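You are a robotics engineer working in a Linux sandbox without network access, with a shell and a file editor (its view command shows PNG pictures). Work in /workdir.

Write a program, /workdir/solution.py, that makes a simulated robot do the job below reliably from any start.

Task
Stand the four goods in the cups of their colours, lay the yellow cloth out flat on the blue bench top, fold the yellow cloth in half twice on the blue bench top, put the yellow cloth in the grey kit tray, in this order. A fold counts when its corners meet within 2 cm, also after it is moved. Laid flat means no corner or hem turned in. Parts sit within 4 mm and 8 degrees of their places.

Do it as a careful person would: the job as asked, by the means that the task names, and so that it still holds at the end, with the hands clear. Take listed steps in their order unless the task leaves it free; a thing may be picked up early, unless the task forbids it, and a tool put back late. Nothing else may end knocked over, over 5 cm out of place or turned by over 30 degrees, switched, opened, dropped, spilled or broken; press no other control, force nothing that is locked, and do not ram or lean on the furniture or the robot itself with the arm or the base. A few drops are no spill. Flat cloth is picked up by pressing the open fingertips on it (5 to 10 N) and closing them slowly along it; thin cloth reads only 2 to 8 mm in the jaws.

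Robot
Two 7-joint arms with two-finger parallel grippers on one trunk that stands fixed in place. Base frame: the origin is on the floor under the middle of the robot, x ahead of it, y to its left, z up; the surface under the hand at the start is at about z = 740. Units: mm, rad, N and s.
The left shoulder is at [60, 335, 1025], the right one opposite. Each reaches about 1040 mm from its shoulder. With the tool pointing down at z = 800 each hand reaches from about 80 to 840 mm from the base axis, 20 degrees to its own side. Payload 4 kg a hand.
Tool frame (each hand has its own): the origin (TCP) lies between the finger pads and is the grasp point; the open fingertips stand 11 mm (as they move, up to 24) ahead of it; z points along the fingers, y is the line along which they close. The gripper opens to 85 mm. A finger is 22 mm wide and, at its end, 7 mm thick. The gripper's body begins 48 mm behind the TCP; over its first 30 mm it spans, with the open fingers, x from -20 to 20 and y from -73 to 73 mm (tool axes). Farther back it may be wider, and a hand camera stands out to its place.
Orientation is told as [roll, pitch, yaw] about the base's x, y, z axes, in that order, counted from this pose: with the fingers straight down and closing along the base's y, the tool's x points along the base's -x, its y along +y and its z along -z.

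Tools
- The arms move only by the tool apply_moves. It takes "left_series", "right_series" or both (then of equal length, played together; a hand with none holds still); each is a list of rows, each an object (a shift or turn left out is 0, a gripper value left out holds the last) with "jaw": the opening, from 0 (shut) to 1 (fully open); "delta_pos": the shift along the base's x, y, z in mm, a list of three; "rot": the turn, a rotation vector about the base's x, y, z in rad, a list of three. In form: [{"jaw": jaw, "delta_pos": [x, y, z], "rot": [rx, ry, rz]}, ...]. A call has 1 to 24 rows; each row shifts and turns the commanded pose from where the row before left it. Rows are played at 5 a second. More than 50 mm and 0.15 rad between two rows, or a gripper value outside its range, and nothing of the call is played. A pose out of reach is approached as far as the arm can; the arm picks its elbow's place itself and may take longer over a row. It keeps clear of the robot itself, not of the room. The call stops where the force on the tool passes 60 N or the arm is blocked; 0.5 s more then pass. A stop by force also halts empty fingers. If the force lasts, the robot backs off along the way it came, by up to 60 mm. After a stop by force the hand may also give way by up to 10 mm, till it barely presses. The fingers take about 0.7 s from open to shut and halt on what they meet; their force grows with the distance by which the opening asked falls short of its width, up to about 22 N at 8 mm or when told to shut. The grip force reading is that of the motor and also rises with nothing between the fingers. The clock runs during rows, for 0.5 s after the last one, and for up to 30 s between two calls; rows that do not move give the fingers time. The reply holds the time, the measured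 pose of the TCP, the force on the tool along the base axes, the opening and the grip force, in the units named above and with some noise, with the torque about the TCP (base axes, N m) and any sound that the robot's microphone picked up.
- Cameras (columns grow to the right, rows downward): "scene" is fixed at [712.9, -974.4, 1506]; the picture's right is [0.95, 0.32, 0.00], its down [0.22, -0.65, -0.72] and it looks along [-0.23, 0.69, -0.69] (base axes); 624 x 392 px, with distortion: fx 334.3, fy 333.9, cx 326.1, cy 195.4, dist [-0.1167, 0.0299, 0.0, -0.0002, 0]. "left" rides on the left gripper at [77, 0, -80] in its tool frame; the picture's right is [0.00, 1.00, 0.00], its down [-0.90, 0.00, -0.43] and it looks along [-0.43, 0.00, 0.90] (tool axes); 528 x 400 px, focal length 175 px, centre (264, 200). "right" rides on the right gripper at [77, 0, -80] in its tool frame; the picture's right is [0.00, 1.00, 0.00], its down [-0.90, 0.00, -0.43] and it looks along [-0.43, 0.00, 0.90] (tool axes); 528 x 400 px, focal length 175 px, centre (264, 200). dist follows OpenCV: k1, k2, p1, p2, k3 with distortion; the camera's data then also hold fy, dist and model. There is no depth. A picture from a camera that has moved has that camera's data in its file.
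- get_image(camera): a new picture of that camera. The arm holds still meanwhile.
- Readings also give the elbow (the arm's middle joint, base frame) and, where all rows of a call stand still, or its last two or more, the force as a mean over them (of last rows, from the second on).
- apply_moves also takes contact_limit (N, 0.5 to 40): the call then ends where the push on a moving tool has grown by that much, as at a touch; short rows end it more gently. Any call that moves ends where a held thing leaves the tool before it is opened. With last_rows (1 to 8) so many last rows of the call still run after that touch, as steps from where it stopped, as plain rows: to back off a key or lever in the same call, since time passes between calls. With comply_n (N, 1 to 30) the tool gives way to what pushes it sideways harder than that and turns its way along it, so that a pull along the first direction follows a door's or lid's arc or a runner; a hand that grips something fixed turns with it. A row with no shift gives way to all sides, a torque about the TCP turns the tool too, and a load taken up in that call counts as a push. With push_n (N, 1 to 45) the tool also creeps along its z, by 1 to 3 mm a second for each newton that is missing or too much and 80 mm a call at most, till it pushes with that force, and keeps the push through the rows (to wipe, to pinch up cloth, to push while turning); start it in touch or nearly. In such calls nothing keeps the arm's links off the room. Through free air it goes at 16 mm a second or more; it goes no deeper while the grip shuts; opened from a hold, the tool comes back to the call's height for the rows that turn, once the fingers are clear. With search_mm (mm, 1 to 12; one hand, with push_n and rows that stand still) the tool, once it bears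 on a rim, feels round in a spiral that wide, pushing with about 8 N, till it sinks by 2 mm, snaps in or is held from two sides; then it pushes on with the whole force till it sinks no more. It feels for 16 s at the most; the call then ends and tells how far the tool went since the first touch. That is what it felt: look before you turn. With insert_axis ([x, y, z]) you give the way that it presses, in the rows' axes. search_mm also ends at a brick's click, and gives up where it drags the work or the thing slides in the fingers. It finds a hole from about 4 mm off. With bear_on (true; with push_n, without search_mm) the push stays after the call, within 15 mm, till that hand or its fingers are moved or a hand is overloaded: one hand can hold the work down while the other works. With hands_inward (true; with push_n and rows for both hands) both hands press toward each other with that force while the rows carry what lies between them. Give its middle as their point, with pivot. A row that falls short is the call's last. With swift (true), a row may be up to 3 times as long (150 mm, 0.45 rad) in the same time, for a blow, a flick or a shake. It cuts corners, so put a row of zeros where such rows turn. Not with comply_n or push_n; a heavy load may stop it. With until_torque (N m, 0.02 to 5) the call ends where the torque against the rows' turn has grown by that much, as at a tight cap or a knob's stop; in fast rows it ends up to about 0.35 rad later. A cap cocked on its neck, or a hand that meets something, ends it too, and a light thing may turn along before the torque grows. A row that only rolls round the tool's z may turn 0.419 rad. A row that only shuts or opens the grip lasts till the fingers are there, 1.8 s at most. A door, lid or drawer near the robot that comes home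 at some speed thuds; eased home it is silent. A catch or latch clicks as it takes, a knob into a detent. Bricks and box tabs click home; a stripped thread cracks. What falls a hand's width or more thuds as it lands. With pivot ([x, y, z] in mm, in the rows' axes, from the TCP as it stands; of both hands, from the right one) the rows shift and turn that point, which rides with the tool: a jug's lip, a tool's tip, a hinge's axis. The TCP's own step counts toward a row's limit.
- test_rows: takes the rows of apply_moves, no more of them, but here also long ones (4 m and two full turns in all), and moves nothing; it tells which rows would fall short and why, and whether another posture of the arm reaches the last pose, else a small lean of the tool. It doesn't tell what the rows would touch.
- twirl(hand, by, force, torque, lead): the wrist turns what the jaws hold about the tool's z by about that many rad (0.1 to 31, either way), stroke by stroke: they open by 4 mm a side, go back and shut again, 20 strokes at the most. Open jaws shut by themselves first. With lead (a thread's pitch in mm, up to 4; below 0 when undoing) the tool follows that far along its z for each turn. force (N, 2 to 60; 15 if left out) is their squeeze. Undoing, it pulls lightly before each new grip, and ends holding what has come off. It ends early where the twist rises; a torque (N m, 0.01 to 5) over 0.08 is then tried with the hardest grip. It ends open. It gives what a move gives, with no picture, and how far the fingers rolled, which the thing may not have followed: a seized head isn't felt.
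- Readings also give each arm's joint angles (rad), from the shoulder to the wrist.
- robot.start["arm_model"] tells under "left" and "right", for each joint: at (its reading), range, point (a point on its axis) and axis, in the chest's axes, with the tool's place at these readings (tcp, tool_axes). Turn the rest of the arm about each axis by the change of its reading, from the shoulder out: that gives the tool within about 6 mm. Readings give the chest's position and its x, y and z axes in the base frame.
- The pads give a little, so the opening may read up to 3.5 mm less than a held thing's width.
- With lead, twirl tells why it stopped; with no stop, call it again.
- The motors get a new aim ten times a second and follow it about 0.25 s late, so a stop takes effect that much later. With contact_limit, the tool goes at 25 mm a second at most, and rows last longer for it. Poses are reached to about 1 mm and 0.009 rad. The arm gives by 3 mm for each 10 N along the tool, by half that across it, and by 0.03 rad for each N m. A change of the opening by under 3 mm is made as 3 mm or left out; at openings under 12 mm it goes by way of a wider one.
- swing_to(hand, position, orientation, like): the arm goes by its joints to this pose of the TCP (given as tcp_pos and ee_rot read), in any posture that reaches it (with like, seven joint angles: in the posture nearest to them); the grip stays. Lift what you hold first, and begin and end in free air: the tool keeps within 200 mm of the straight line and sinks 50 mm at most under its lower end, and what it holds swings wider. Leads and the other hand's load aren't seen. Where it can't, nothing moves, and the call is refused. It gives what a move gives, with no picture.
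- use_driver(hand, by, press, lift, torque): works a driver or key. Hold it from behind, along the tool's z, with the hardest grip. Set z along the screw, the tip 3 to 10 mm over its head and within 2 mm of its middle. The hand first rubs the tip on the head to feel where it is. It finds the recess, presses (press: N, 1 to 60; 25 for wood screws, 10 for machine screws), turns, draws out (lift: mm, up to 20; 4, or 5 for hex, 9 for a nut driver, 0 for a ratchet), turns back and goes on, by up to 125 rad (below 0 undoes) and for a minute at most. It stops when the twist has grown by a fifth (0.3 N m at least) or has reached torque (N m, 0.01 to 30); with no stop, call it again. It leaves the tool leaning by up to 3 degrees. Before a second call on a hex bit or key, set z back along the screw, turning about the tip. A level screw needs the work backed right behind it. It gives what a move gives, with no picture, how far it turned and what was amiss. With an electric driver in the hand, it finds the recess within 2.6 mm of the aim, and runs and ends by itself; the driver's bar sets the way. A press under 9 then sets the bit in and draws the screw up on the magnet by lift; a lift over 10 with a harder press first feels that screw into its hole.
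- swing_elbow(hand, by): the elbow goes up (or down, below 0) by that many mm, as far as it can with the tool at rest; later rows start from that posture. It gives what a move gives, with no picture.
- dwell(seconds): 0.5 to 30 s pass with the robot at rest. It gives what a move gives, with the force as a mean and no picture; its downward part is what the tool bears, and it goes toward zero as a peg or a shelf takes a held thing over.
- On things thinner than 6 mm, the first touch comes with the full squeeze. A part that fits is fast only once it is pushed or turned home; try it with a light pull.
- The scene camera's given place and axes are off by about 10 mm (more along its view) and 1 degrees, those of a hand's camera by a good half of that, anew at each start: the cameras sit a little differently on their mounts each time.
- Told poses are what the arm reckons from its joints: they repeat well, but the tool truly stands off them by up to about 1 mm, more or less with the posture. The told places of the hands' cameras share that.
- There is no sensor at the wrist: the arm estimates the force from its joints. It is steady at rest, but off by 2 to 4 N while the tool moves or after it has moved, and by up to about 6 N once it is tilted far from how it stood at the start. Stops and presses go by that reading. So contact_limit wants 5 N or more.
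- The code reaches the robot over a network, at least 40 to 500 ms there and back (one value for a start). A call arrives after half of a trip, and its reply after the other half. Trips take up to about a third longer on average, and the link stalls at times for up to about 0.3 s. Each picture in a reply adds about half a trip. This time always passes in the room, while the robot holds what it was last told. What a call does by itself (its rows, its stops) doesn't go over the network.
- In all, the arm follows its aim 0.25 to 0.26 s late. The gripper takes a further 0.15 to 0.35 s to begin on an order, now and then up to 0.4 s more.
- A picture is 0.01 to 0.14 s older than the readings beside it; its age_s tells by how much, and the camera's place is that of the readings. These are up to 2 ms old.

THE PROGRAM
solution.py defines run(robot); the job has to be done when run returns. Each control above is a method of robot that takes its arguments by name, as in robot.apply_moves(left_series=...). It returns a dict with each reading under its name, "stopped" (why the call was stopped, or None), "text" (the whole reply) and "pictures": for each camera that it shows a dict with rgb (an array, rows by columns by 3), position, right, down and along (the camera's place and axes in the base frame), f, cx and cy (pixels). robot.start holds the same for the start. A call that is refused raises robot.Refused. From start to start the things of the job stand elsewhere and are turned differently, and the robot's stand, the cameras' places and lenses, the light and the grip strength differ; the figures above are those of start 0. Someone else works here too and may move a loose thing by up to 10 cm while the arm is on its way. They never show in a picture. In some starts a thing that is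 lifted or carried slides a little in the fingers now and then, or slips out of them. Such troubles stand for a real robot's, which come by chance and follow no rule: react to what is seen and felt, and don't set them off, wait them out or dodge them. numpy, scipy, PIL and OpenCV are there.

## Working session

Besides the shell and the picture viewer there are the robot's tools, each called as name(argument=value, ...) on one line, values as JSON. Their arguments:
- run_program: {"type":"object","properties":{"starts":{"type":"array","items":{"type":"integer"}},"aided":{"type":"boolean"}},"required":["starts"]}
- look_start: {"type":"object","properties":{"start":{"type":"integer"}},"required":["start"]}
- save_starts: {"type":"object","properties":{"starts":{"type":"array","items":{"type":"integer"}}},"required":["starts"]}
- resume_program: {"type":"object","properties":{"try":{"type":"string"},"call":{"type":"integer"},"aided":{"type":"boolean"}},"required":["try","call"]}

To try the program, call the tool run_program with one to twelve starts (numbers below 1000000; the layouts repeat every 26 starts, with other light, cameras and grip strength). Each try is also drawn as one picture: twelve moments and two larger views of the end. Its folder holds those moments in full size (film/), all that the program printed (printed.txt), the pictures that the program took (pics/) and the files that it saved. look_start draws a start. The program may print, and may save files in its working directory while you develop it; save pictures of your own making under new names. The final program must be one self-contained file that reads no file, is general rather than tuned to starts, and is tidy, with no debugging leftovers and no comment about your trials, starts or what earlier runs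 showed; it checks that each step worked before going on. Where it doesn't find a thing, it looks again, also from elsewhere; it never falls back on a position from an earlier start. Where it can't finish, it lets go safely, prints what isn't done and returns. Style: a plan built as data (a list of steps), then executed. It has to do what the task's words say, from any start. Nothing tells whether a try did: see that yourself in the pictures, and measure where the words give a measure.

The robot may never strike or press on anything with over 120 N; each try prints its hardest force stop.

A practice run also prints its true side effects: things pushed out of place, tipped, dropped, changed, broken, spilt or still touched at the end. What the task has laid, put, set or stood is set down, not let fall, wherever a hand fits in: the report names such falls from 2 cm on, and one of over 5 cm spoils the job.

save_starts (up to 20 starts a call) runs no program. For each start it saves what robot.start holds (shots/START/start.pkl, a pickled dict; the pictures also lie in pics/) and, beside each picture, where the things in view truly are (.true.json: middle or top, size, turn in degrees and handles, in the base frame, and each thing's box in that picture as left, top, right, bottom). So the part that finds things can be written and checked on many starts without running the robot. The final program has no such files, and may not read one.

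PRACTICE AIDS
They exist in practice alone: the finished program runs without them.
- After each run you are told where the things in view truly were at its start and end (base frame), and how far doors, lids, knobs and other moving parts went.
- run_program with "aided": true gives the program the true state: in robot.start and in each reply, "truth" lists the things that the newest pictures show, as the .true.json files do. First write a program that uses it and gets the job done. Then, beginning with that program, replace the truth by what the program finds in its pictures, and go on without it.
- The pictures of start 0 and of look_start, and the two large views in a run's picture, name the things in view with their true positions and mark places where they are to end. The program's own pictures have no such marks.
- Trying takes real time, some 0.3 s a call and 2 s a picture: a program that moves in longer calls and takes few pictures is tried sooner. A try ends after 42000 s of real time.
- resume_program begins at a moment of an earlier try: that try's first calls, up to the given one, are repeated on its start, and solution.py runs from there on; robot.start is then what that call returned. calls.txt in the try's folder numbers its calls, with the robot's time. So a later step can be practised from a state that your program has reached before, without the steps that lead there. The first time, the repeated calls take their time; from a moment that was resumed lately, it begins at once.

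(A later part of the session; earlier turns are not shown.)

```bash
cd /workdir && cat src/70_cloth_seen.py src/72_cloth_hands.py
```

```text
# ---------------------------------------------------------------- the cloth's outline

CLOTH = 315.0    # side of the square cloth
SPACING = 2.0    # between the points of an outline


def cross(a, b):
    return a[..., 0] * b[..., 1] - a[..., 1] * b[..., 0]


class Outline:
    """The cloth's silhouette on a level surface, as evenly spaced points that run anticlockwise."""

    def __init__(self, points):
        points = gaussian_filter1d(points, 0.8, axis=0, mode="wrap")
        area = cross(points, np.roll(points, -1, 0)).sum() / 2
        loop = np.r_[points, points[:1]][::int(np.sign(area))]
        run = np.r_[0, np.cumsum(np.linalg.norm(np.diff(loop, axis=0), axis=1))]
        self.points = np.stack([np.interp(np.arange(0, run[-1], SPACING), run, loop[:, k]) for k in (0, 1)], 1)
        self.area = abs(float(area))
        moments = cv2.moments(self.points.astype(np.float32))
        self.middle = np.array([moments["m10"], moments["m01"]]) / moments["m00"]

    @property
    def spread(self):
        """The share of the cloth's full area that it covers."""
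        return self.area / CLOTH ** 2

    def angles(self, arm):
        """The inner angle at every point, between the points that far before and after it."""
        steps = int(arm / SPACING)
        before, after = (np.roll(self.points, shift, 0) - self.points for shift in (steps, -steps))
        return np.arctan2(cross(after, before), (after * before).sum(1)) % (2 * np.pi)

    @cached_property
    def corners(self):
        """Indices of the points where the outline bends sharply outward."""
        angles = (self.angles(10.0) + self.angles(24.0) + self.angles(44.0)) / 3
        return np.flatnonzero((angles == minimum_filter1d(angles, 17, mode="wrap")) & (angles < 2.5))

    def between(self, first, last):
        """The points from one index on to another."""
        return self.points[(first + np.arange((last - first) % len(self.points) + 1)) % len(self.points)]

    def depth(self, xy):
        """How far a point lies inside the outline."""
        return cv2.pointPolygonTest(self.points.astype(np.float32), tuple(map(float, xy)), True)

    @cached_property
    def frame(self):
        """The four corners, anticlockwise, of the quadrilateral whose sides fit the outline best."""
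        corners = cv2.boxPoints(cv2.minAreaRect(self.points.astype(np.float32))).astype(float)
        corners = corners[::int(np.sign(cross(corners[1] - corners[0], corners[2] - corners[1])))]
        for _ in range(3):
            sides = np.roll(corners, -1, 0) - corners
            offsets = self.points[:, None] - corners
            nearest = np.abs(cross(sides, offsets) / np.linalg.norm(sides, axis=1)).argmin(1)
            shares = (offsets * sides).sum(2) / (sides ** 2).sum(1)
            lines = []
            for k in range(4):
                points = self.points[(nearest == k) & (np.abs(shares[:, k] - 0.5) < 0.42)]
                points = points if len(points) > 5 else corners[[k, (k + 1) % 4]]
                lines.append(cv2.fitLine(points.astype(np.float32), cv2.DIST_L1, 0, 0.01, 0.01).reshape(2, 2))
            if any(abs(cross(lines[k - 1][0], lines[k][0])) < 0.5 for k in range(4)):
                break
            corners = np.array([p + u * cross(q - p, v) / cross(u, v)
                                for (u, p), (v, q) in zip(lines[-1:] + lines, lines)], float)
        return corners

    @cached_property
    def tips(self):
        """The frame's corners, moved to where they just enclose the outline close by."""
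        tips = []
        for k, corner in enumerate(self.frame):
            normals = np.array([across(unit(self.frame[k - 1] - corner)), across(unit(corner - self.frame[(k + 1) % 4]))])
            close = self.points[np.linalg.norm(self.points - corner, axis=1) < self.corner_gaps[k] + 20]
            tips.append(np.linalg.solve(normals, (close @ normals.T).max(0)))
        return np.array(tips)

    @property
    def sides(self):
        return np.linalg.norm(np.roll(self.frame, -1, 0) - self.frame, axis=1)

    @property
    def corner_gaps(self):
        """How far the outline stays from each corner of its frame."""
        return np.linalg.norm(self.points[:, None] - self.frame, axis=2).min(0)

    def corner_toward(self, way):
        """The index of the frame's corner that lies farthest in a direction."""
        return int(np.argmax(self.frame @ way))

    def side_toward(self, way):
        """The index of the frame's side, and of its first corner, that faces a direction."""
        return int(np.argmax(cross(way, np.roll(self.frame, -1, 0) - self.frame)))

    def side_point(self, k, share=0.5):
        """The place on the outline at a share of the way along the frame's side k, and the inward direction there."""
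        a, b, c, d = np.roll(self.frame, -k, 0)
        point = a + share * (b - a)
        inward = unit(d + share * (c - d) - point)
        offsets = self.points - point
        close = (np.abs(cross(offsets, inward)) < 30) & (offsets @ inward < 60)
        return point + inward * (np.median(offsets[close] @ inward) if close.any() else 0.0), inward

    @property
    def raggedness(self):
        """The greatest distance from the outline to its frame."""
        frame = self.frame.astype(np.float32)
        return max(abs(cv2.pointPolygonTest(frame, tuple(point), True)) for point in self.points)


def trace_cloth(view, level=BENCH_Z + 2):
    """The outline of the largest yellow patch in a picture (or None), and whether all of it shows."""
    count, labels, stats, _ = cv2.connectedComponentsWithStats(cv2.morphologyEx(view.mask("yellow"), cv2.MORPH_CLOSE, disc(1)))
    if count < 2 or stats[1:, cv2.CC_STAT_AREA].max() < 300:
        return None, False
    patch = (labels == 1 + stats[1:, cv2.CC_STAT_AREA].argmax()).astype(np.uint8)
    pixels, normals = view.outline(patch)
    if len(pixels) < 30:
        return None, False
    beyond = pixels + 4 * normals
    fingers = (sample(view.hsv[..., 1], beyond) < 0.2) & (beyond[:, 1] > 0.55 * view.size[1])
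    whole = view.inside(cv2.findNonZero(patch)[:, 0], 5).all() and fingers.sum() < 4
    return Outline(view.on_level(pixels, level)), bool(whole)


def bluntness(view, outline, k):
    """How far the cloth's border in a close picture stays from where the edges at the outline's corner k would meet."""
    corner = outline.frame[k]
    points = view.on_level(view.outline(view.mask("yellow"))[0], BENCH_Z + 2)
    points = points[np.linalg.norm(points - corner, axis=1) < 90]
    lines = []
    for j in (1, -1):
        edge = unit(outline.frame[(k + j) % 4] - corner)
        near = points[(np.abs((points - corner) @ edge - 36) < 20) & (np.abs(cross(edge, points - corner)) < 14)]
        if len(near) < 10:
            return max(outline.corner_gaps[k], 12.0)
        lines.append((np.median(cross(edge, near - corner)), edge))
    offsets, edges = zip(*lines)
    meeting = corner + np.linalg.solve([across(edge) for edge in edges], offsets)
    outward = -unit(edges[0] + edges[1])
    return float(((meeting - points) @ outward).min())
# ---------------------------------------------------------------- handling the cloth

# The fingers close across the yaw, from the opening, while the hand shifts by the level vector draw.
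# The hand leans away from the other one by the splay.
Grip = namedtuple("Grip", "xy yaw opening draw splay", defaults=(np.zeros(2), 0.0))
# A place on the hands' way: the middle between them, their height, the heading from the right hand to the left one,
# and how many mm a row they go there.
Stop = namedtuple("Stop", "middle height heading step", defaults=(25,))


class Lay(namedtuple("Lay", "stops direction over_edge")):
    """The way on which hanging cloth is laid down, the direction in which it is pulled at the end,
    and whether it is drawn over the bench's edge."""

    @property
    def end(self):
        return self.stops[-1].middle

    @property
    def heading(self):
        return self.stops[-1].heading


STAND_FRONT = 160.0    # the robot's own stand reaches this far ahead
PUSH = 7.0             # newtons with which the fingertips press on the cloth

PARKED = {"left": Pose(np.array([470.0, 360.0, 950.0]), tool(np.pi), JAW_MAX),
          "right": Pose(np.array([460.0, -450.0, 950.0]), tool(-2.6), JAW_MAX)}
RETREATS = {"left": [(0, 0, 0), (-170, 10, 50), (130, 10, 200)], "right": [(0, 0, 0), (-100, -260, 30)]}


def reaching(hand, tip, yaw, jaw=0.0, splay=np.zeros(2), level=False, closest=279.0):
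    """The pose with the fingertips at tip, leant from or toward the shoulder as far as the arm requires;
    if level, only in the way that keeps both fingertips at one height."""
    outward = unit((tip - SHOULDER[hand])[:2]) if posture(hand, tip, FINGERS_DOWN).span > 450 else along(np.pi)
    if level:
        outward = along(yaw) * np.copysign(1.0, along(yaw) @ outward)
    poses = []
    for lean in np.arange(0.0, 0.6 if level else 1.2, 0.04):
        rot = tool(yaw, 0.0, splay + lean * outward)
        pose = Pose(tip - rot[:, 2] * fingertip(jaw), rot, jaw)
        arm = posture(hand, pose.pos, rot)
        slack = min(714 - arm.span, arm.span - closest, 200 * (1.88 - arm.bend), 200 * (arm.bend - 0.33))
        if slack > 0:
            return pose
        poses.append((slack - 20 * lean, pose))
    return max(poses, key=lambda option: option[0])[1]


def slant(pose):
    return float(np.arccos(np.clip(-pose.rot[2, 2], -1, 1)))


def overhead(xy, distance):
    """A pose from which the left hand's camera sees what lies round xy, clear of its own fingers."""
    outward = xy - SHOULDER["left"][:2]
    xy = xy + max(380 - norm(outward), 0) * unit(outward)
    for lean in np.arange(0.0, 0.7, 0.05):
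        rot = tool(np.pi, 0.0, lean * unit(outward))
        pose = Pose(at(xy, BENCH_Z) - rot @ np.array([77 - 0.1 * distance, 0, distance - 80]), rot, JAW_MAX)
        if ease("left", pose.pos, rot) > 0:
            break
    return pose


def look_at_cloth(job, label="seen"):
    """Find the whole outline of the cloth, first where it is expected and then along the bench."""
    job.unwind()
    bench, xy, outline = job.bench, job.cloth_place, None
    places = [np.array([(bench.near + bench.far) / 2 - 60, bench.left - y]) for y in (300, 550, 750)]
    for distance in (420, 460, 500, 500, 500, 500):
        xy = np.clip(xy, [300, -200], [720, bench.left - 200])
        job.shift(with_parked({"left": overhead(xy, distance)}))
        outline, whole = trace_cloth(job.look("left"))
        if whole or not outline and not places:
            break
        xy = outline.middle if outline else places.pop(0)
    if not outline:
        raise Trouble("the cloth was not found")
    job.cloth, job.cloth_place = outline, outline.middle
    debug_tell(job, label, job.cloth)


def cloth_room(job, points):
    """How far points lie inside the part of the bench where the hands can work on the cloth."""
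    cups = np.array([job.tray.cup(colour) for colour in CUPS])
    to_cups = np.linalg.norm(points[..., None, :] - cups, axis=-1).min(-1)
    return np.min([(job.bench.margins(points) - [20, 60, 12, 130]).min(-1), job.tray.distance(points) - 40, to_cups - 95], 0)


def clearance(job, poses):
    """How far the hands in these poses stay from the tray, the goods and the walls, less a margin."""
    points = job.obstacles()
    return min(min(hand_gap(pose, points[np.linalg.norm(points - pose.pos, axis=1) < 220]), job.wall_gap(pose) - 10) - 8
               for pose in poses)


def plan_landings(job, angles, span, width, length, travels, signs=(1, -1), wish=None):
    """Lays with these headings that have room on the bench, those that are easiest to reach first. They pull the
    cloth along while lowering it, at first so gently that the bench draws its lower edge back. The function wish
    adds costs for the places where they might end."""
    bench = job.bench
    ends = np.stack(np.meshgrid(np.arange(max(bench.near, 255), bench.far, 10.0), np.arange(-200, 420, 10.0)), -1).reshape(-1, 2)
    border = np.array([(a, b) for a in np.linspace(0, 1, 6) for b in np.linspace(-0.5, 0.5, 5) if a in (0, 1) or abs(b) == 0.5])
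    options = []
    for angle, sign, travel in itertools.product(angles, signs, travels):
        line, direction = along(angle), sign * across(along(angle))
        # The cloth's lower edge first touches the bench some way after the start.
        swept = ends[:, None] + (15 - border[:, :1] * (0.9 * travel + 15)) * direction + border[:, 1:] * width * line
        cost = 4 * np.maximum(-cloth_room(job, swept).min(1), 0) + 0.6 * (max(travels) - travel) + 100 * abs(angle - angles[0])
        for hand, (back, most) in itertools.product(HANDS, ((0, 690), (0.8 * travel, 760), (travel, 820))):
            tips = ends - back * direction + SIDE[hand] * span / 2 * line
            distance = np.linalg.norm(tips - SHOULDER[hand][:2], axis=1)
            cost += (0.5 * np.maximum(distance - most, 0) + 0.03 * distance) * (1 if span else 0.3)
            cost += 0.5 * np.maximum(400 - distance, 0) + 2 * np.maximum(260 - tips[:, 0], 0)
            cost += 4 * np.maximum(138 - bench.margins(tips)[:, 1], 0)
        if wish:
            cost += wish(ends, direction)
        knee = 0.7 * length
        bend = min(1.15 * knee, 0.62 * travel)
        way = [(travel, length + 15, 40), (bend, knee, 25), ((bend + 25) / 2, knee / 2 + 14, 25), (25, 25, 25), (0, 11, 15)]
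        stops = [Stop(ends[cost.argmin()] - back * direction, height, angle, step) for back, height, step in way]
        options.append((cost.min(), Lay(stops, direction, False)))
    return [lay for _, lay in sorted(options, key=lambda option: option[0])]


def plan_drags(job, width, length, margins):
    """Lays that lower the cloth in front of the bench and draw it up over the edge, which keeps it taut all the way,
    until it lies a margin inside."""
    near, lays = job.bench.near, []
    drop = near - min(50.0, (near - STAND_FRONT) / 2)
    swept = np.array([(x, y) for x in np.linspace(near + 20, near + length + 30, 10) for y in (-width / 2, width / 2)])
    lanes = [y for y in np.arange(0.0, 400, 10) if cloth_room(job, swept + [0, y]).min() > -10]
    for y, margin in itertools.product(lanes[:7:6], margins):
        end = near + length + margin
        way = [(drop, length + 15, 40), (drop, length - 50, 25), (near - 5, 30, 30), (end - 15, 16, 20), (end, 11, 20)]
        lays.append(Lay([Stop(np.array([x, y]), height, np.pi / 2, step) for x, height, step in way], along(0.0), True))
    return lays


class Hold:
    """Grips for one hand or both, and the poses in which the hands carry the cloth by them."""

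    def __init__(self, grips):
        self.grips, self.slack = grips, 0.0
        tips = {hand: grip.xy + grip.draw for hand, grip in grips.items()}
        line = tips["left"] - tips["right"] if len(grips) == 2 else np.zeros(2)
        self.middle, self.span = np.mean(list(tips.values()), 0), norm(line)
        self.heading = np.pi / 2 + wrap(heading(line) - np.pi / 2)

    def poses(self, stop, wider=0.0):
        reach = (self.span + self.slack + wider) / 2 * along(stop.heading)
        return {hand: reaching(hand, at(stop.middle + SIDE[hand] * reach, BENCH_Z + stop.height),
                               grip.yaw + stop.heading - self.heading, 0.0,
                               -SIDE[hand] * grip.splay * along(stop.heading), level=stop.height < 28)
                for hand, grip in self.grips.items()}

    def leg(self, stop, wider=0.0):
        return {**self.poses(stop, wider), "step": stop.step}

    def open_poses(self, height):
        return {hand: reaching(hand, at(grip.xy, BENCH_Z + height), grip.yaw, grip.opening,
                               -SIDE[hand] * grip.splay * along(self.heading), level=True)
                for hand, grip in self.grips.items()}

    def comfort(self, job, lay):
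        """How well the arms can take these grips and make the lay with them; below 0 they cannot."""
        first, taken = lay.stops[0], self.open_poses(5)
        aloft = [self.poses(Stop((self.middle + first.middle) / 2, 150, (self.heading + first.heading) / 2)),
                 self.poses(first._replace(height=200))]
        low = [self.poses(stop) for stop in lay.stops if stop.height <= 30]
        comforts = [ease(hand, pose.pos, pose.rot) for poses in [taken] + low for hand, pose in poses.items()]
        comforts += [3 * clearance(job, poses.values()) for poses in (taken, aloft[1], low[0], low[-1])]
        comforts += [roll_room(hand, [poses[hand] for poses in [taken] + aloft + low]) for hand in self.grips]
        if len(self.grips) == 2:
            others = [hovering(taken), self.poses(Stop(self.middle, 60, self.heading))]
            comforts += [2 * arm_gap(poses) for poses in [taken, low[0], low[-1]] + aloft + others]
        return min(comforts) + 0.02 * np.minimum(comforts, 150).mean()


def best_hold(job, grips, lays_for):
    """Share two grips out to the hands, or give one to the left, and turn each hand the way that suits it best.
    Returns the hold, the first of its lays that the arms can make, and their comfort."""
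    options = []
    for order in itertools.permutations(grips):
        hold = Hold(dict(zip(HANDS, order)))
        if abs(hold.heading - np.pi / 2) > 1.9:
            continue
        flipped = [Hold({hand: grip._replace(yaw=grip.yaw + flip) for hand, grip, flip in zip(HANDS, order, flips)})
                  for flips in itertools.product((0, np.pi), repeat=len(grips))]
        for lay in lays_for(hold)[:8]:
            options.append(max(((each, lay, each.comfort(job, lay)) for each in flipped), key=lambda option: option[2]))
            if options[-1][2] > 0:
                break
    return max(options, key=lambda option: (option[2] > 0 and option[1].over_edge, option[2]))


def holding(job):
    return [hand for hand in HANDS if 0.7 < job.arms.opening(hand) < 18]


def hovering(poses):
    """The poses raised over the goods, with the hands a little farther apart."""
    return {hand: pose._replace(pos=pose.pos + [0, 30 * SIDE[hand] * (len(poses) - 1), 145]) for hand, pose in poses.items()}


def with_parked(poses, *later):
    """These poses, and for a hand that has none a place out of the other's way, also at its later poses."""
    def gap(parked):
        return min(70.0, *(arm_gap({**parked, **each}) for low in (poses, *later) for each in (low, hovering(low))))

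    places = [{hand: PARKED[hand]._replace(pos=PARKED[hand].pos + retreat)}
              for hand in HANDS if hand not in poses for retreat in RETREATS[hand]]
    return {**max(places, key=gap, default={}), **poses}


def lower_hands(job, poses):
    job.go({hand: pose._replace(pos=pose.pos + 40 * UP) for hand, pose in poses.items()},
           {**{hand: pose._replace(pos=pose.pos + 11 * np.sin(slant(pose)) * UP) for hand, pose in poses.items()}, "step": 15})


def approach(job, poses, *later):
    """Bring the hands from above to just over these poses, and park a hand that has none."""
    job.shift({**with_parked(poses, *later), **hovering(poses)})
    lower_hands(job, poses)


def pinch(job, hold, push=PUSH):
    approach(job, hold.open_poses(5 + (TRAY_FLOOR_Z - BENCH_Z) * (job.tray.distance(hold.middle) < 0)))
    return gather(job, hold.grips, push)


def push_reading(job, hands, push):
    """What the hands, which touch nothing now, will read when they press with at least this force."""
    return push + float(np.clip(max(job.arms.force(hand)[2] for hand in hands), 0, 3))


def gather(job, grips, push):
    """Press the open fingertips on the cloth and close them along it. Returns whether all grips took;
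    if not, the hands let go."""
    arms, push = job.arms, push_reading(job, grips, push)
    rows = int(np.ceil(max(grip.opening for grip in grips.values()) / 13))
    if arms.move(*({hand: Pose(arms.pos(hand) + share * at(grip.draw, 0.0), None, (1 - share) * grip.opening)
                    for hand, grip in grips.items()} for share in np.minimum(np.arange(rows + 3) / rows, 1)), push_n=push):
        arms.move({**{hand: Pose(jaw=0.0) for hand in grips}, "rows": 4}, push_n=push)
    debug("pinched", [arms.opening(hand) for hand in grips], [round(arms.tip(hand)[2]) for hand in grips])
    if set(holding(job)) >= set(grips):
        return True
    open_hands(job, {hand: -at(grip.draw, 0.0)[:2] for hand, grip in grips.items()}, 50.0)
    return False


def hang_and_lay(job, hold, lay):
    """Lift the cloth until it hangs free, and lay it down."""
    first = lay.stops[0]
    legs = [hold.leg(Stop(hold.middle, 27, hold.heading), -hold.slack)]
    for share in np.linspace(0, 1, 5)[1:]:
        stop = Stop(hold.middle + share ** 2 * (first.middle - hold.middle), 50 + (first.height - 50) * min(1.5 * share, 1),
                    hold.heading + share * (first.heading - hold.heading), first.step)
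        legs.append(hold.leg(stop, (share - 1) * hold.slack))
    job.overhang = lay.over_edge
    for part in (legs + [{"rows": 4}], map(hold.leg, lay.stops[1:])):
        job.go(*part)
        if set(holding(job)) != set(hold.grips):
            raise Trouble("the cloth slipped out of the fingers")
    job.overhang = False


def open_hands(job, shifts, opening):
    """Open the fingers while the hands shift by their level vectors, and lift them off."""
    here = {hand: job.arms.pos(hand) for hand in shifts}
    legs = [{hand: Pose(here[hand] + share * at(shift, 0.0), None, share * opening) for hand, shift in shifts.items()}
            for share in (1 / 3, 2 / 3, 1, 1)]
    job.go(*legs)
    job.draw_back({**{hand: Pose(here[hand] + at(1.3 * shift, 70.0)) for hand, shift in shifts.items()}, "step": 24})


def free_hands(job):
    """Set down whatever cloth the hands still hold, where the bench is clear, and open them."""
    hands = holding(job)
    empty = [hand for hand in HANDS if hand not in hands]
    if empty:
        job.arms.move({hand: Pose(jaw=45.0) for hand in empty}, {}, {hand: job.rise(hand)[hand] for hand in empty})
    if hands:
        job.arms.move({"left": Pose(), **{hand: PARKED[hand] for hand in empty}})
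        hold = Hold({hand: Grip(job.arms.tip(hand)[:2], yaw_of(job.arms.rot(hand)), 0.0, splay=0.15) for hand in hands})
        height = max(job.arms.tip(hands[0])[2] - BENCH_Z, 250.0 * job.overhang)
        if height > 70:
            lay = plan_landings(job, [np.pi / 2], 200, 300, height, [300], [1])[0]
            job.arms.move(*(hold.leg(stop._replace(heading=hold.heading)) for stop in [Stop(hold.middle, height, 0.0)] + lay.stops))
        open_hands(job, {hand: np.zeros(2) for hand in hands}, 45.0)
    job.overhang = False
    job.unwind()
```

```bash
cd /workdir && sed -n 1,60p src/40_scene.py; cat dev/mock2.py; cat dev/vk.sh; cat exp/l2.py; cat dev/mkstate.py; head -c 1500 exp/state.py
```

```text
# ---------------------------------------------------------------- bench, tray and calibration

TRAY_HALF = np.array([143.0, 108.0])     # along and across the tray
TRAY_FLOOR_Z, TRAY_RIM_Z, CUP_RIM_Z = BENCH_Z + 4, BENCH_Z + 30, BENCH_Z + 24
CUP_ROW, CLOTH_BAY = 106.0, -36.0        # along the tray, from its middle
# Place across the tray and radius of the middle of the rim.
CUPS = {"purple": (-81.1, 16.7), "red": (-24.1, 23.7), "orange": (28.9, 14.7), "teal": (78.9, 19.75)}


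class Tray(namedtuple("Tray", "x y yaw")):
    def point(self, ahead, left):
        return np.array([self.x, self.y]) + ahead * along(self.yaw) + left * across(along(self.yaw))

    def local(self, points):
        return (np.asarray(points)[..., :2] - [self.x, self.y]) @ np.array([along(self.yaw), across(along(self.yaw))]).T

    def distance(self, points):
        """Level distance to the tray's outer wall, below 0 inside it."""
        over = np.abs(self.local(points)) - TRAY_HALF
        return np.linalg.norm(np.maximum(over, 0), axis=-1) + np.minimum(over.max(-1), 0)

    def cup(self, colour):
        return self.point(CUP_ROW, CUPS[colour][0])


class Bench(namedtuple("Bench", "near far right left")):
    def margins(self, points):
        """Distances to the four edges, above 0 on the bench."""
        x, y = np.asarray(points)[..., 0], np.asarray(points)[..., 1]
        return np.stack([x - self.near, self.far - x, y - self.right, self.left - y], -1)


def spot_cups(view):
    """Search a whole picture for the row of cups. Returns the rough tray and the pixel of each cup seen."""
    cell, half = 2.0, 230
    origin = view.eye[:2] - cell * half
    grid = origin + cell * np.stack(np.meshgrid(*[np.arange(2 * half)] * 2), -1)
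    pixels = view.project(at(grid, CUP_RIM_Z)).astype(np.float32)
    peaks = {}
    for colour, (_, radius) in CUPS.items():
        top = cv2.remap(view.mask(colour) * view.hsv[..., 2] ** 2, pixels, None, cv2.INTER_LINEAR)
        distance = cell * np.hypot(*np.mgrid[-15:16, -15:16])
        rim, hole = np.exp(-0.5 * ((distance - radius) / 2.0) ** 2), distance < 0.6 * radius
        match = cv2.filter2D(top, -1, (rim / rim.sum() - 0.7 * hole / hole.sum()).astype(np.float32))
        rows, columns = np.nonzero((match == cv2.dilate(match, disc(6))) & (match > 0.015))
        order = np.argsort(-match[rows, columns])[:5]
        peaks[colour] = [(grid[r, c], match[r, c]) for r, c in zip(rows[order], columns[order])]
    best, best_score = None, 0.0
    for first, second in itertools.combinations(CUPS, 2):
        for (a, _), (b, _) in itertools.product(peaks[first], peaks[second]):
            step = (b - a) / (CUPS[second][0] - CUPS[first][0])
            if abs(norm(step) - 1) > 0.13:
                continue
            seen = {colour: (place, match) for colour in CUPS for place, match in peaks[colour]
                    if norm(a + step * (CUPS[colour][0] - CUPS[first][0]) - place) < 7}
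            score = sum(np.sqrt(match) for _, match in seen.values())
            if len(seen) >= 3 and score > best_score:
                ahead = -across(unit(step))
                middle = a - step * CUPS[first][0] - CUP_ROW * ahead
                best_score = score
# kinematic dry run of the cloth stage with scripted outlines: catches code errors, reports reach and arm gaps
import sys,os; os.chdir('/tmp'); src=open('/workdir/solution.py').read(); exec(compile(src,'solution.py','exec'))
def poly(P):
    P=np.array(P,float); return Outline(np.concatenate([np.linspace(a,b,60,endpoint=False) for a,b in zip(P,np.roll(P,-1,0))]))
def rect(c,d,l,w): return poly([c+d*a*l/2+across(d)*b*w/2 for a,b in ((-1,-1),(1,-1),(1,1),(-1,1))])
import pickle; MODEL=pickle.load(open('/workdir/dev/ik.pkl','rb'))[0]
class R:
    class Refused(Exception): pass
    def __init__(s):
        s.c={h:Chain(MODEL[h],[0,0,1025]) for h in HANDS}; s.q={h:s.c[h].at.copy() for h in HANDS}; s.swings=0
        s.p={h:s.c[h].tcp+[0,0,1025] for h in HANDS}; s.r={h:np.array(MODEL[h]['tool_axes']).T for h in HANDS}; s.w={h:85.0 for h in HANDS}; s.start=s.read(); s.worst={}; s.rows=0
    def read(s):
        d={'stopped':None,'t':0,'arm_model':MODEL,'chest position':[0,0,1025]}
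        for h in HANDS:
            d[h+'_tcp_pos']=s.p[h].tolist(); d[h+'_ee_rot']=Rotation.from_matrix(s.r[h]@FINGERS_DOWN).as_euler('xyz'); d[h+'_gripper_width']=max(s.w[h],4)
            d[h+'_joint angles']=s.q[h].tolist(); d[h+'_contact_force']=[0,0,0]; d[h+'_elbow']=s.c[h].frames(s.q[h])[0][3]
        return d
    def settle(s,h):
        c=s.c[h]; Q=np.eye(3)
        for own in turn(c.axes*(s.q[h]-c.at)[:,None]): Q=Q@own
        Q=Q@np.array(MODEL[h]['tool_axes']).T; s.q[h]=c.after(s.q[h],dict(delta_pos=s.p[h]-c.frames(s.q[h])[2],rot=Rotation.from_matrix(s.r[h]@Q.T).as_rotvec()))
    def swing_elbow(s,hand,by):
        c=s.c[hand]; s.swings+=1
        for _ in range(200):
            P,A,t=c.frames(s.q[hand]); n=np.linalg.svd(np.c_[np.cross(A,t-P)/1000,A].T)[2][-1]*0.03
            z=[c.frames(s.q[hand]+k*n)[0][3][2] for k in (0,1,-1)]; k=np.argmax(z)
            if k==0: break
            s.q[hand]=s.q[hand]+n*(0,1,-1)[k]
        s.settle(hand); return s.read()
    def swing_to(s,hand,**k):
        print(' SWING',hand,end=''); s.q[hand]=s.c[hand].at.copy(); s.p[hand]=s.c[hand].tcp+[0,0,1025]; s.r[hand]=np.array(MODEL[hand]['tool_axes']).T; return s.read()
    def apply_moves(s,**k):
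        n=len(k.get('left_series') or k['right_series']); assert n<=24
        for i in range(n):
            s.rows+=1
            for h in HANDS:
                if h+'_series' in k:
                    row=k[h+'_series'][i]; assert norm(row['delta_pos'])<=50 and norm(row['rot'])<=0.15
                    s.p[h]=s.p[h]+row['delta_pos']; s.r[h]=turn(row['rot'])@s.r[h]; s.w[h]=row.get('jaw',s.w[h]/85)*85
                    s.q[h]=s.c[h].after(s.q[h],row); s.settle(h)
                a=posture(h,s.p[h],s.r[h]); q=s.q[h]; lim=np.minimum(q-s.c[h].ranges[:,0],s.c[h].ranges[:,1]-q)
                for key,v in (('span',735-a.span),('j%d'%(lim.argmin()+1),100*lim.min()+8),('q2',100*q[1]+12),('q6',100*q[5]-10),('wall',job.bench.left-s.c[h].frames(q)[0][3][1]-55),('low',hand_corners(Pose(s.p[h],s.r[h],s.w[h]))[:,2].min()-740)): s.worst[h[0]+key]=min(s.worst.get(h[0]+key,999),v)
            g=arm_gap({h:Pose(s.p[h],s.r[h]) for h in HANDS})
            if g<s.worst.get('gap',999): s.GP=(s.p['left'].round(),s.p['right'].round())
            s.worst['gap']=min(s.worst.get('gap',999),arm_gap({h:Pose(s.p[h],s.r[h]) for h in HANDS}))
        return s.read()

def report(label):
    print(' ',label,{k:round(float(v)) for k,v in rob.worst.items() if v<(-35 if k=='rlow' else -8 if k=='llow' else 0 if k[1:]=='span' else 8 if k=='gap' else 15)} or '',f'sw{rob.swings}',rob.GP if rob.worst.get('gap',99)<8 else '',end=''); rob.worst.clear(); rob.swings=0
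def debug(*a): pass
def note(*a): pass
def debug_tell(*a): pass
def debug_look(job,h,label):
    report(label)
    if os.environ.get('Q'): print(rob.q['right'].round(2))
C={}
_slide=plan_slide
def plan_slide(job,goals,angle):
    t=time.time(); g,path=_slide(job,goals,angle); C['c']=g-3*unit(g-C['c']); C['d']=along(heading(C['d'])+angle-0.04*np.sign(angle))
    if os.environ.get('Q'): print('slide',list(path[0]),g.round(),round(angle,2),max(slant(p) for q in path for p in q.values()),round(time.time()-t,2))
    return g,path
import time
_pa=press_along
def press_along(job,path):
    _pa(job,path)
    if job.arms.pos('right')[2]<800 and 'right' not in path[0]: C['c']=C['c']+0.9*(path[-1]['left'].pos-path[0]['left'].pos)[:2]
def trace_cloth(view,level=0): return rect(C['c'],C['d'],157,C['l']),True
_leave=leave_corner
def leave_corner(job,rise):
    _leave(job,rise)
    if rise<10: a=-across(C['d']); C.update(c=C['c']+79*a,d=-a,l=157)
    else: C.update(c=job.tray.point(CLOTH_BAY,0),d=along(job.tray.yaw))
_ps=plan_stow
def plan_stow(job,sheet):
    L=_ps(job,sheet); P=[l['right'] for l in L]
    print(' [slope %.2f way %.2f ease %d roll %d clear %d]'%(slant(P[3]),heading(P[-1].rot[:2,2]),min(ease('right',p.pos,p.rot) for p in P),roll_room('right',P),clearance(job,P[3:])),end=''); return L
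_tc=take_crease
def take_crease(job,sheet):
    _tc(job,sheet); print(' y0 %d lean %.2f'%(sheet.near_open[1],slant(job.pose('left'))),end='')
def find_tray(job): job.look_from('right',viewpoint('right',job.tray.point(53,0),1000,facing('right',job.tray.point(53,0),0.3),0.1))
Job.look=lambda s,h:None
for b,t in sorted(set(pickle.load(open('/workdir/dev/layouts.pkl','rb')))):
    rob=R(); job=Job.__new__(Job); job.robot=rob; job.arms=Arms(rob); job.bench=Bench(*b); job.arms.side_wall=b[3]
    job.goods={}; job.seated=set(GOODS); job.lost=set(); job.load=None; job.overhang=False; set_tray(job,Tray(*t))
    C.update(c=np.array([b[0]+95,max(t[1]+108+190,0) if t[2]==0 else 230.]),d=along(0.0),l=315); job.crease=C['d']; job.cloth_place=C['c']
    print(int(b[0]),int(b[3]),end=''); look_at_cloth(job); rob.worst.clear(); rob.swings=0
    try: fold_again(job); report('F'); stow_cloth(job); job.shift(PARKED); report('S')
    except Trouble as e: print('TROUBLE',e,end='')
    print()
#!/bin/bash
cd /workdir; echo "V = {**dict(place=[380.0, 230.0], crease=[0.26, 0.96]), **dict($1)}" > exp/var.py; dev/build.sh exp/dbg.py exp/state.py exp/var.py ${2:-exp/k1.py}
VAR.update(V)
_EXTRA = dict(cloth_place=np.array([330.0, 0.0]), missed_folds=0, crease=np.array([1.0, 0.0]), load=None, upset=set(), overhang=False)
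def experiment(job):
    open_hands(job, dict.fromkeys(HANDS, 28 * along(0.0)), 50.0)
    job.go({hand: Pose(job.arms.pos(hand) + [0, SIDE[hand] * 50, 50.0]) for hand in HANDS})
    look_at_cloth(job, "folded")
    fold_again(job); stow_cloth(job)
PLAN[:] = [Step('exp', experiment, free_hands, 0, 1)]
# usage: mkstate.py RUN... -> exp/state.py (job state for resume_program; chosen by matching the wrist camera's lens)
import sys; sys.path.insert(0,'/workdir/dev'); from lib import *
S=[]
for run in sys.argv[1:]:
    L,cams,V,b,t=loadc(run)
    v=[v for v in V if v.hand=='right'][-1] if any(v.hand=='right' for v in V) else None
    tr=[thing(v.truth,'kit tray') for v in V if thing(v.truth,'kit tray')]
    if tr: t=Tray(tr[-1]['centre'][0],tr[-1]['centre'][1],np.radians(tr[-1]['yaw']+90))
    S.append(dict(run=run,cams={h:{k:np.asarray(x).tolist() for k,x in vars(c).items()} for h,c in cams.items()},bench=list(map(float,b)),tray=list(map(float,t))))
open('/workdir/exp/state.py','w').write(f'_STATES = {S!r}\n'+'''
def _resume(self, robot):
    self.robot, self.arms, self.views = robot, Arms(robot), []
    if 'left_tcp_pos' not in robot.start: self.arms.call('dwell', seconds=0.5)
    def gap(s):
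        return sum(norm(Camera(pics[h], self.arms.pos(h)).mount - s['cams'][h]['mount']) for h in pics)
    pics = {h: robot.get_image(camera=h)['pictures'][h] for h in HANDS} if len(_STATES) > 1 else {}
    s = min(_STATES, key=gap); note('state of', s['run'], [round(gap(s), 2) for s in _STATES])
    self.cameras = {}
    for h in HANDS:
        self.cameras[h] = Camera.__new__(Camera); vars(self.cameras[h]).update({k: np.array(x, np.float32 if k == 'gain' else float) for k, x in s['cams'][h].items()})
    self.bench, self.tray = Bench(*s['bench']), Tray(*s['tray'])
    self.goods, self.seated, self.lost, self.heap = {}, set(GOODS), set(), np.zeros((0, 3))
    set_tray(self, self.tray)
    for k, x in globals().get('_EXTRA', {}).items(): setattr(self, k, x)
Job.__init__ = _resume
''')
_STATES = [{'run': '079_start122', 'cams': {'left': {'mount': [-0.09511000000000573, -34.35695, -104.01984000000002], 'fix': [-5.198108583772024, 0.6098092014139281, 6.403372480115808, -0.0005796092765849805, -0.0004321172735360773, -0.002100262222001954, 0.0001219529301810902], 'gain': [0.936170220375061, 0.9430894255638123, 0.8819875717163086]}, 'right': {'mount': [-0.3422600000000455, -35.681129999999975, -105.50472], 'fix': [-2.900555743156446, 2.19991516193375, -2.7272827985356476, -0.0033095994840488968, 0.002464372342315695, 0.002624011087431621, 0.002156598339697318], 'gain': [1.0352941751480103, 1.0086956024169922, 0.9281045794487]}}, 'bench': [216.37625534782325, 794.7531137049807, -555.6445602845076, 542.9231588306926], 'tray': [415.0, -295.0, 0.0]}]

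def _resume(self, robot):
    self.robot, self.arms, self.views = robot, Arms(robot), []
    if 'left_tcp_pos' not in robot.start: self.arms.call('dwell', seconds=0.5)
    def gap(s):
        return sum(norm(Camera(pics[h], self.arms.pos(h)).mount - s['cams'][h]['mount']) for h in pics)
    pics = {h: robot.get_image(camera=h)['pictures'][h] for h in HANDS} if len(_STATES) > 1 else {}
    s = min(_STATES, key=gap); note('state of', s['run'], [round(gap(s), 2) for s in _STATES])
    self.cameras = {}
    for h in HANDS:
        self.cameras[h] = Camera.__new__(Camera); vars(self.cameras[h]).update({k: np.array(x, np.float32 if k == 'gain' else float) for k, x in s['cams'][h].items()})
    self.bench, self.tray = Bench(
```

```bash
cd /workdir && cat src/64_goods_move.py
```

```text
# ---------------------------------------------------------------- standing the goods in their cups

class Load:
    """A good in the fingers."""

    def __init__(self, job, placing):
        self.job, self.good, self.grip, self.gripped = job, placing.good, job.pose(CARRIER), placing
        self.slid = 0.0

    def at(self, pose=None):
        return self.gripped.carried(self.grip, pose or self.job.pose(CARRIER))

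    @property
    def held(self):
        return self.job.arms.opening(CARRIER) > girth(self.good)

    def locate(self, view):
        """Find from a picture how the good has slid in the fingers, down and along the pads.
        Returns by how much it has sunk, and whether it still sits well."""
        placing, here = self.at(), self.job.pose(CARRIER)
        sight = sight_of(self.job, view, self.good.colour)
        if not sight or sight.misfit(placing) < 0.06:
            return 0.0, True
        sideways = unit(np.cross(here.rot[:, 1], UP))
        options = []
        for down, aside in itertools.product(np.arange(0.0, np.clip(placing.foot[2] - BENCH_Z, 1, 60), 2.0), np.arange(-18.0, 19, 6)):
            moved = placing._replace(foot=placing.foot - down * UP + aside * sideways)
            options.append((sight.misfit(moved) + 0.0015 * down + 0.008 * abs(aside), down, aside, moved))
        misfit, down, aside, moved = min(options, key=lambda option: option[0])
        debug("slide", down, aside, sight.misfit(placing), misfit, here.jaw)
        if down <= 6 and not aside:
            return 0.0, misfit < 0.3
        self.gripped = moved.carried(here, self.grip)
        self.slid += down
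        return down, misfit < 0.3 and self.slid < 20 and not aside

    def check(self):
        """Look at the good in the fingers, and raise the hand by as much as it has sunk. Returns the picture."""
        job = self.job
        view = job.look(CARRIER)
        if not self.held:
            raise Trouble("it slipped out of the fingers")
        sunk, sits_well = self.locate(view)
        if sunk:
            job.go({CARRIER: Pose(job.arms.pos(CARRIER) + sunk * UP), "step": 13})
        if not sits_well:
            raise Trouble("it slid in the fingers")
        return view

    def lower(self, floor):
        """Lower the good until it bears on something. Returns how far above the floor it then seems to be."""
        def gap():
            return self.at().cloud()[:, 2].min() - floor

        for _ in range(3):
            before = gap()
            touched = self.job.arms.move({CARRIER: Pose(self.job.arms.pos(CARRIER) - UP * (before + 6 + self.slid)), "step": 5},
                                         contact_limit=6.0)
            if not self.held:
                raise Trouble("it slipped out of the fingers")
            if gap() < 3 or not touched or before - gap() < 1.5:
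                break
        return gap()


def take(job, transfer):
    """Close in on the good, checking its place on the way, and grip it. Returns None if it was not there."""
    placing, pick = transfer.placing, transfer.pick
    good = placing.good
    stations = [above(pick), pick]
    if placing.upright and pick.rot[2, 0] > 0.1:
        # Pitched like this, the camera would look straight down on the good's head and miss its body.
        rot = tool(yaw_of(pick.rot))
        stations.insert(0, drawn_in(CARRIER, above(Pose(pick.pos + 25 * rot[:, 0], rot, pick.jaw))))
    view = job.look_from(CARRIER, stations[0])
    for index in range(len(stations)):
        view = job.look(CARRIER) if index else view
        seen = refit_good(sight_of(job, view, good.colour), placing)
        debug("seen", seen and seen.foot, bare_share(view, placing))
        if seen and norm(seen.middle - placing.middle) < 7 and seen.axis @ placing.axis > 0.99:
            if abs(unit(view.eye - placing.middle) @ placing.axis) < 0.96:
                stations = [station._replace(pos=station.pos + seen.middle - placing.middle) for station in stations]
                placing = seen
        elif seen or bare_share(view, placing) > 0.25:
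            job.go(job.rise(CARRIER))
            find_goods(job, [good.colour], [view])
            return None
        goal = stations[min(index + 1, len(stations) - 1)]
        if norm(goal.pos - job.arms.pos(CARRIER)) > 1.2:
            job.go({CARRIER: Pose(at(goal.pos, max(job.arms.pos(CARRIER)[2], goal.pos[2])), goal.rot)},
                   {CARRIER: goal, "step": 25}, {})
    job.go({CARRIER: Pose(jaw=2 * girth(good) + 6)}, {CARRIER: Pose(jaw=0.0), "rows": 3})
    here = job.pose(CARRIER)
    closing = here.rot[:, 1]
    load = Load(job, Placing(good, placing.foot - closing * (closing @ (placing.foot - here.pos)),
                             unit(placing.axis - closing * (closing @ placing.axis))))
    if not load.held:
        raise Trouble("the fingers missed it")
    return load


def carry(job, load, path):
    """Take the load through the poses of a path. Where it would push the tray if it slid down, it is checked
    at short intervals. Returns the last picture."""
    points, slid = job.obstacles(load.good.colour)[:, :2], load.slid
    risky = [np.linalg.norm(points[:, None] - load.at(pose).cloud()[::5, :2], axis=2).min() < 7 for pose in path]
    part = []
    for index, pose in enumerate(path, 1):
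        part.append({CARRIER: pose._replace(pos=pose.pos + (load.slid - slid) * UP)})
        if index == len(path) or risky[index] and len(part) > 1:
            job.go(*part, {})
            view, part = load.check(), []
    return view


def put_down(job, load, transfer):
    """Carry the load to where the transfer ends and set it down there."""
    view = carry(job, load, carry_path(job, load.at(), transfer))
    if not transfer.into_cup:
        load.lower(BENCH_Z)
        return
    if not see_tray(job, view, load.at()):
        raise Trouble("the cups are not where they were")
    here = job.pose(CARRIER)
    rot = turn(np.cross(load.at().axis, UP)) @ here.rot
    shift = in_cup(job, load.good.colour).point(34.0) - load.at(Pose(here.pos, rot)).foot
    legs = [{CARRIER: Pose(here.pos + at(shift, max(shift[2], 0.0)), rot), "step": 13}]
    carry(job, load, job.arms.trace(legs)[CARRIER][1:])
    gap = load.lower(TRAY_FLOOR_Z)
    debug("gap", gap, job.arms.force(CARRIER))
    if 7 < gap < 30:
        job.arms.move({CARRIER: Pose(), "rows": 3}, push_n=6.0, search_mm=5.0, insert_axis=[0.0, 0.0, -1.0])
        gap = load.at().foot[2] - TRAY_FLOOR_Z
        debug("searched", gap)
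    if gap > 15:
        raise Trouble("it does not go into its cup")


def set_aside(job, load):
    """Set a good that is still in the fingers down on the nearest bare place, on the bench or in the tray's bay."""
    load.locate(job.look(CARRIER))
    here, cloud = job.pose(CARRIER), load.at().cloud()
    points = np.concatenate([job.obstacles(load.good.colour), job.heap])
    high = here.pos + UP * max(TRAY_RIM_Z + 12 - cloud[:, 2].min(), 0.0)
    shifts = np.stack(np.meshgrid(*[np.arange(-150.0, 151, 10)] * 2, [0.0]), -1).reshape(-1, 3)

    def is_free(shift):
        low = here._replace(pos=here.pos + shift - UP * (cloud[:, 2].min() - TRAY_FLOOR_Z), jaw=wide(load.good))
        return (np.linalg.norm(points[:, None, :2] - (cloud[::5] + shift)[:, :2], axis=2).min() > 16
                and job.bench.margins(cloud + shift).min() > 35 and pose_merit(job, low, points) >= 0
                and all(hand_gap(here._replace(pos=high + share * shift), points) > 1 for share in (0.25, 0.5, 0.75)))

    shift = next(filter(is_free, sorted(shifts, key=norm)), np.zeros(3))
    debug("aside", shift)
    if shift.any():
        job.go({CARRIER: Pose(high), "step": 13}, {CARRIER: Pose(high + shift), "step": 13}, {})
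    load.lower(TRAY_FLOOR_Z if job.tray.distance(load.at().middle) < 0 else BENCH_Z)


def let_go(job, opening):
    """Open the fingers, gently at first, and lift the hand away."""
    job.go({CARRIER: Pose(jaw=min(job.arms.opening(CARRIER) + 12, opening)), "rows": 3}, {CARRIER: Pose(jaw=opening), "rows": 2})
    job.go({**job.rise(CARRIER), "step": 30})


def free_carrier(job):
    """Set down a good that is still in the fingers, aside or else where it is, and lift the hand away."""
    load, job.load = job.load, None
    for set_down in (set_aside, lambda *_: load.lower(BENCH_Z)):
        with contextlib.suppress(Trouble):
            if load and load.held:
                set_down(job, load)
            break
    with contextlib.suppress(Trouble):
        let_go(job, wide(load.good) if load else min(job.arms.opening(CARRIER) + 12, JAW_MAX))
    job.unwind()


def move_good(job, transfer):
    """Carry out a transfer; after a mishap, free the hand and look where things are."""
    good = transfer.placing.good
    try:
        job.load = take(job, transfer)
        if job.load:
            debug("held", job.load.at().foot, job.load.grip.jaw)
            put_down(job, job.load, transfer)
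            job.goods[good.colour], job.load = job.load.at(), None
            let_go(job, transfer.put.jaw)
            view = job.look(CARRIER)
            if not transfer.into_cup:
                find_goods(job, [good.colour], [view])
                return
            job.seated.add(good.colour)
            if not shows_seated(job, view, good.colour):
                job.upset.add(good.colour)
                check_cups(job)
    except Trouble as trouble:
        note(f"The {good.name} needs another try: {trouble}.")
        free_carrier(job)
        job.views.clear()
        job.upset.add(good.colour)
        check_cups(job)


def stand_goods(job):
    """Stand every good in its cup, shortest first where the others leave room for it."""
    job.go({"left": job.resting("left")})
    find_goods(job, set(GOODS) - job.seated, job.views[-8:])
    fruitless = 0
    for _ in range(14):
        transfers = []
        waiting = [colour for colour in GOODS if colour not in job.lost | job.seated]
        # A good that lies about may be in the others' way, so it comes first.
        for colour in sorted(waiting, key=lambda colour: job.goods[colour].upright):
            transfers.append(plan_transfer(job, job.goods[colour]))
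            if transfers[-1].merit > -80:
                break
        transfer = max(transfers, key=lambda option: option.merit, default=None)
        if transfer and transfer.merit > -145:
            debug("plan", transfer.placing.good.colour, transfer.placing.foot, transfer.placing.axis, transfer.into_cup, transfer.merit, transfer.pick.pos, transfer.pick.rot[:, 2], yaw_of(transfer.pick.rot), yaw_of(transfer.put.rot))
            move_good(job, transfer)
        else:
            check_cups(job)
            fruitless += 1
            if len(job.seated) == len(GOODS):
                return
            if fruitless > 2:
                break
    raise Trouble("not in its cup: " + ", ".join(GOODS[colour].name for colour in GOODS if colour not in job.seated))
```

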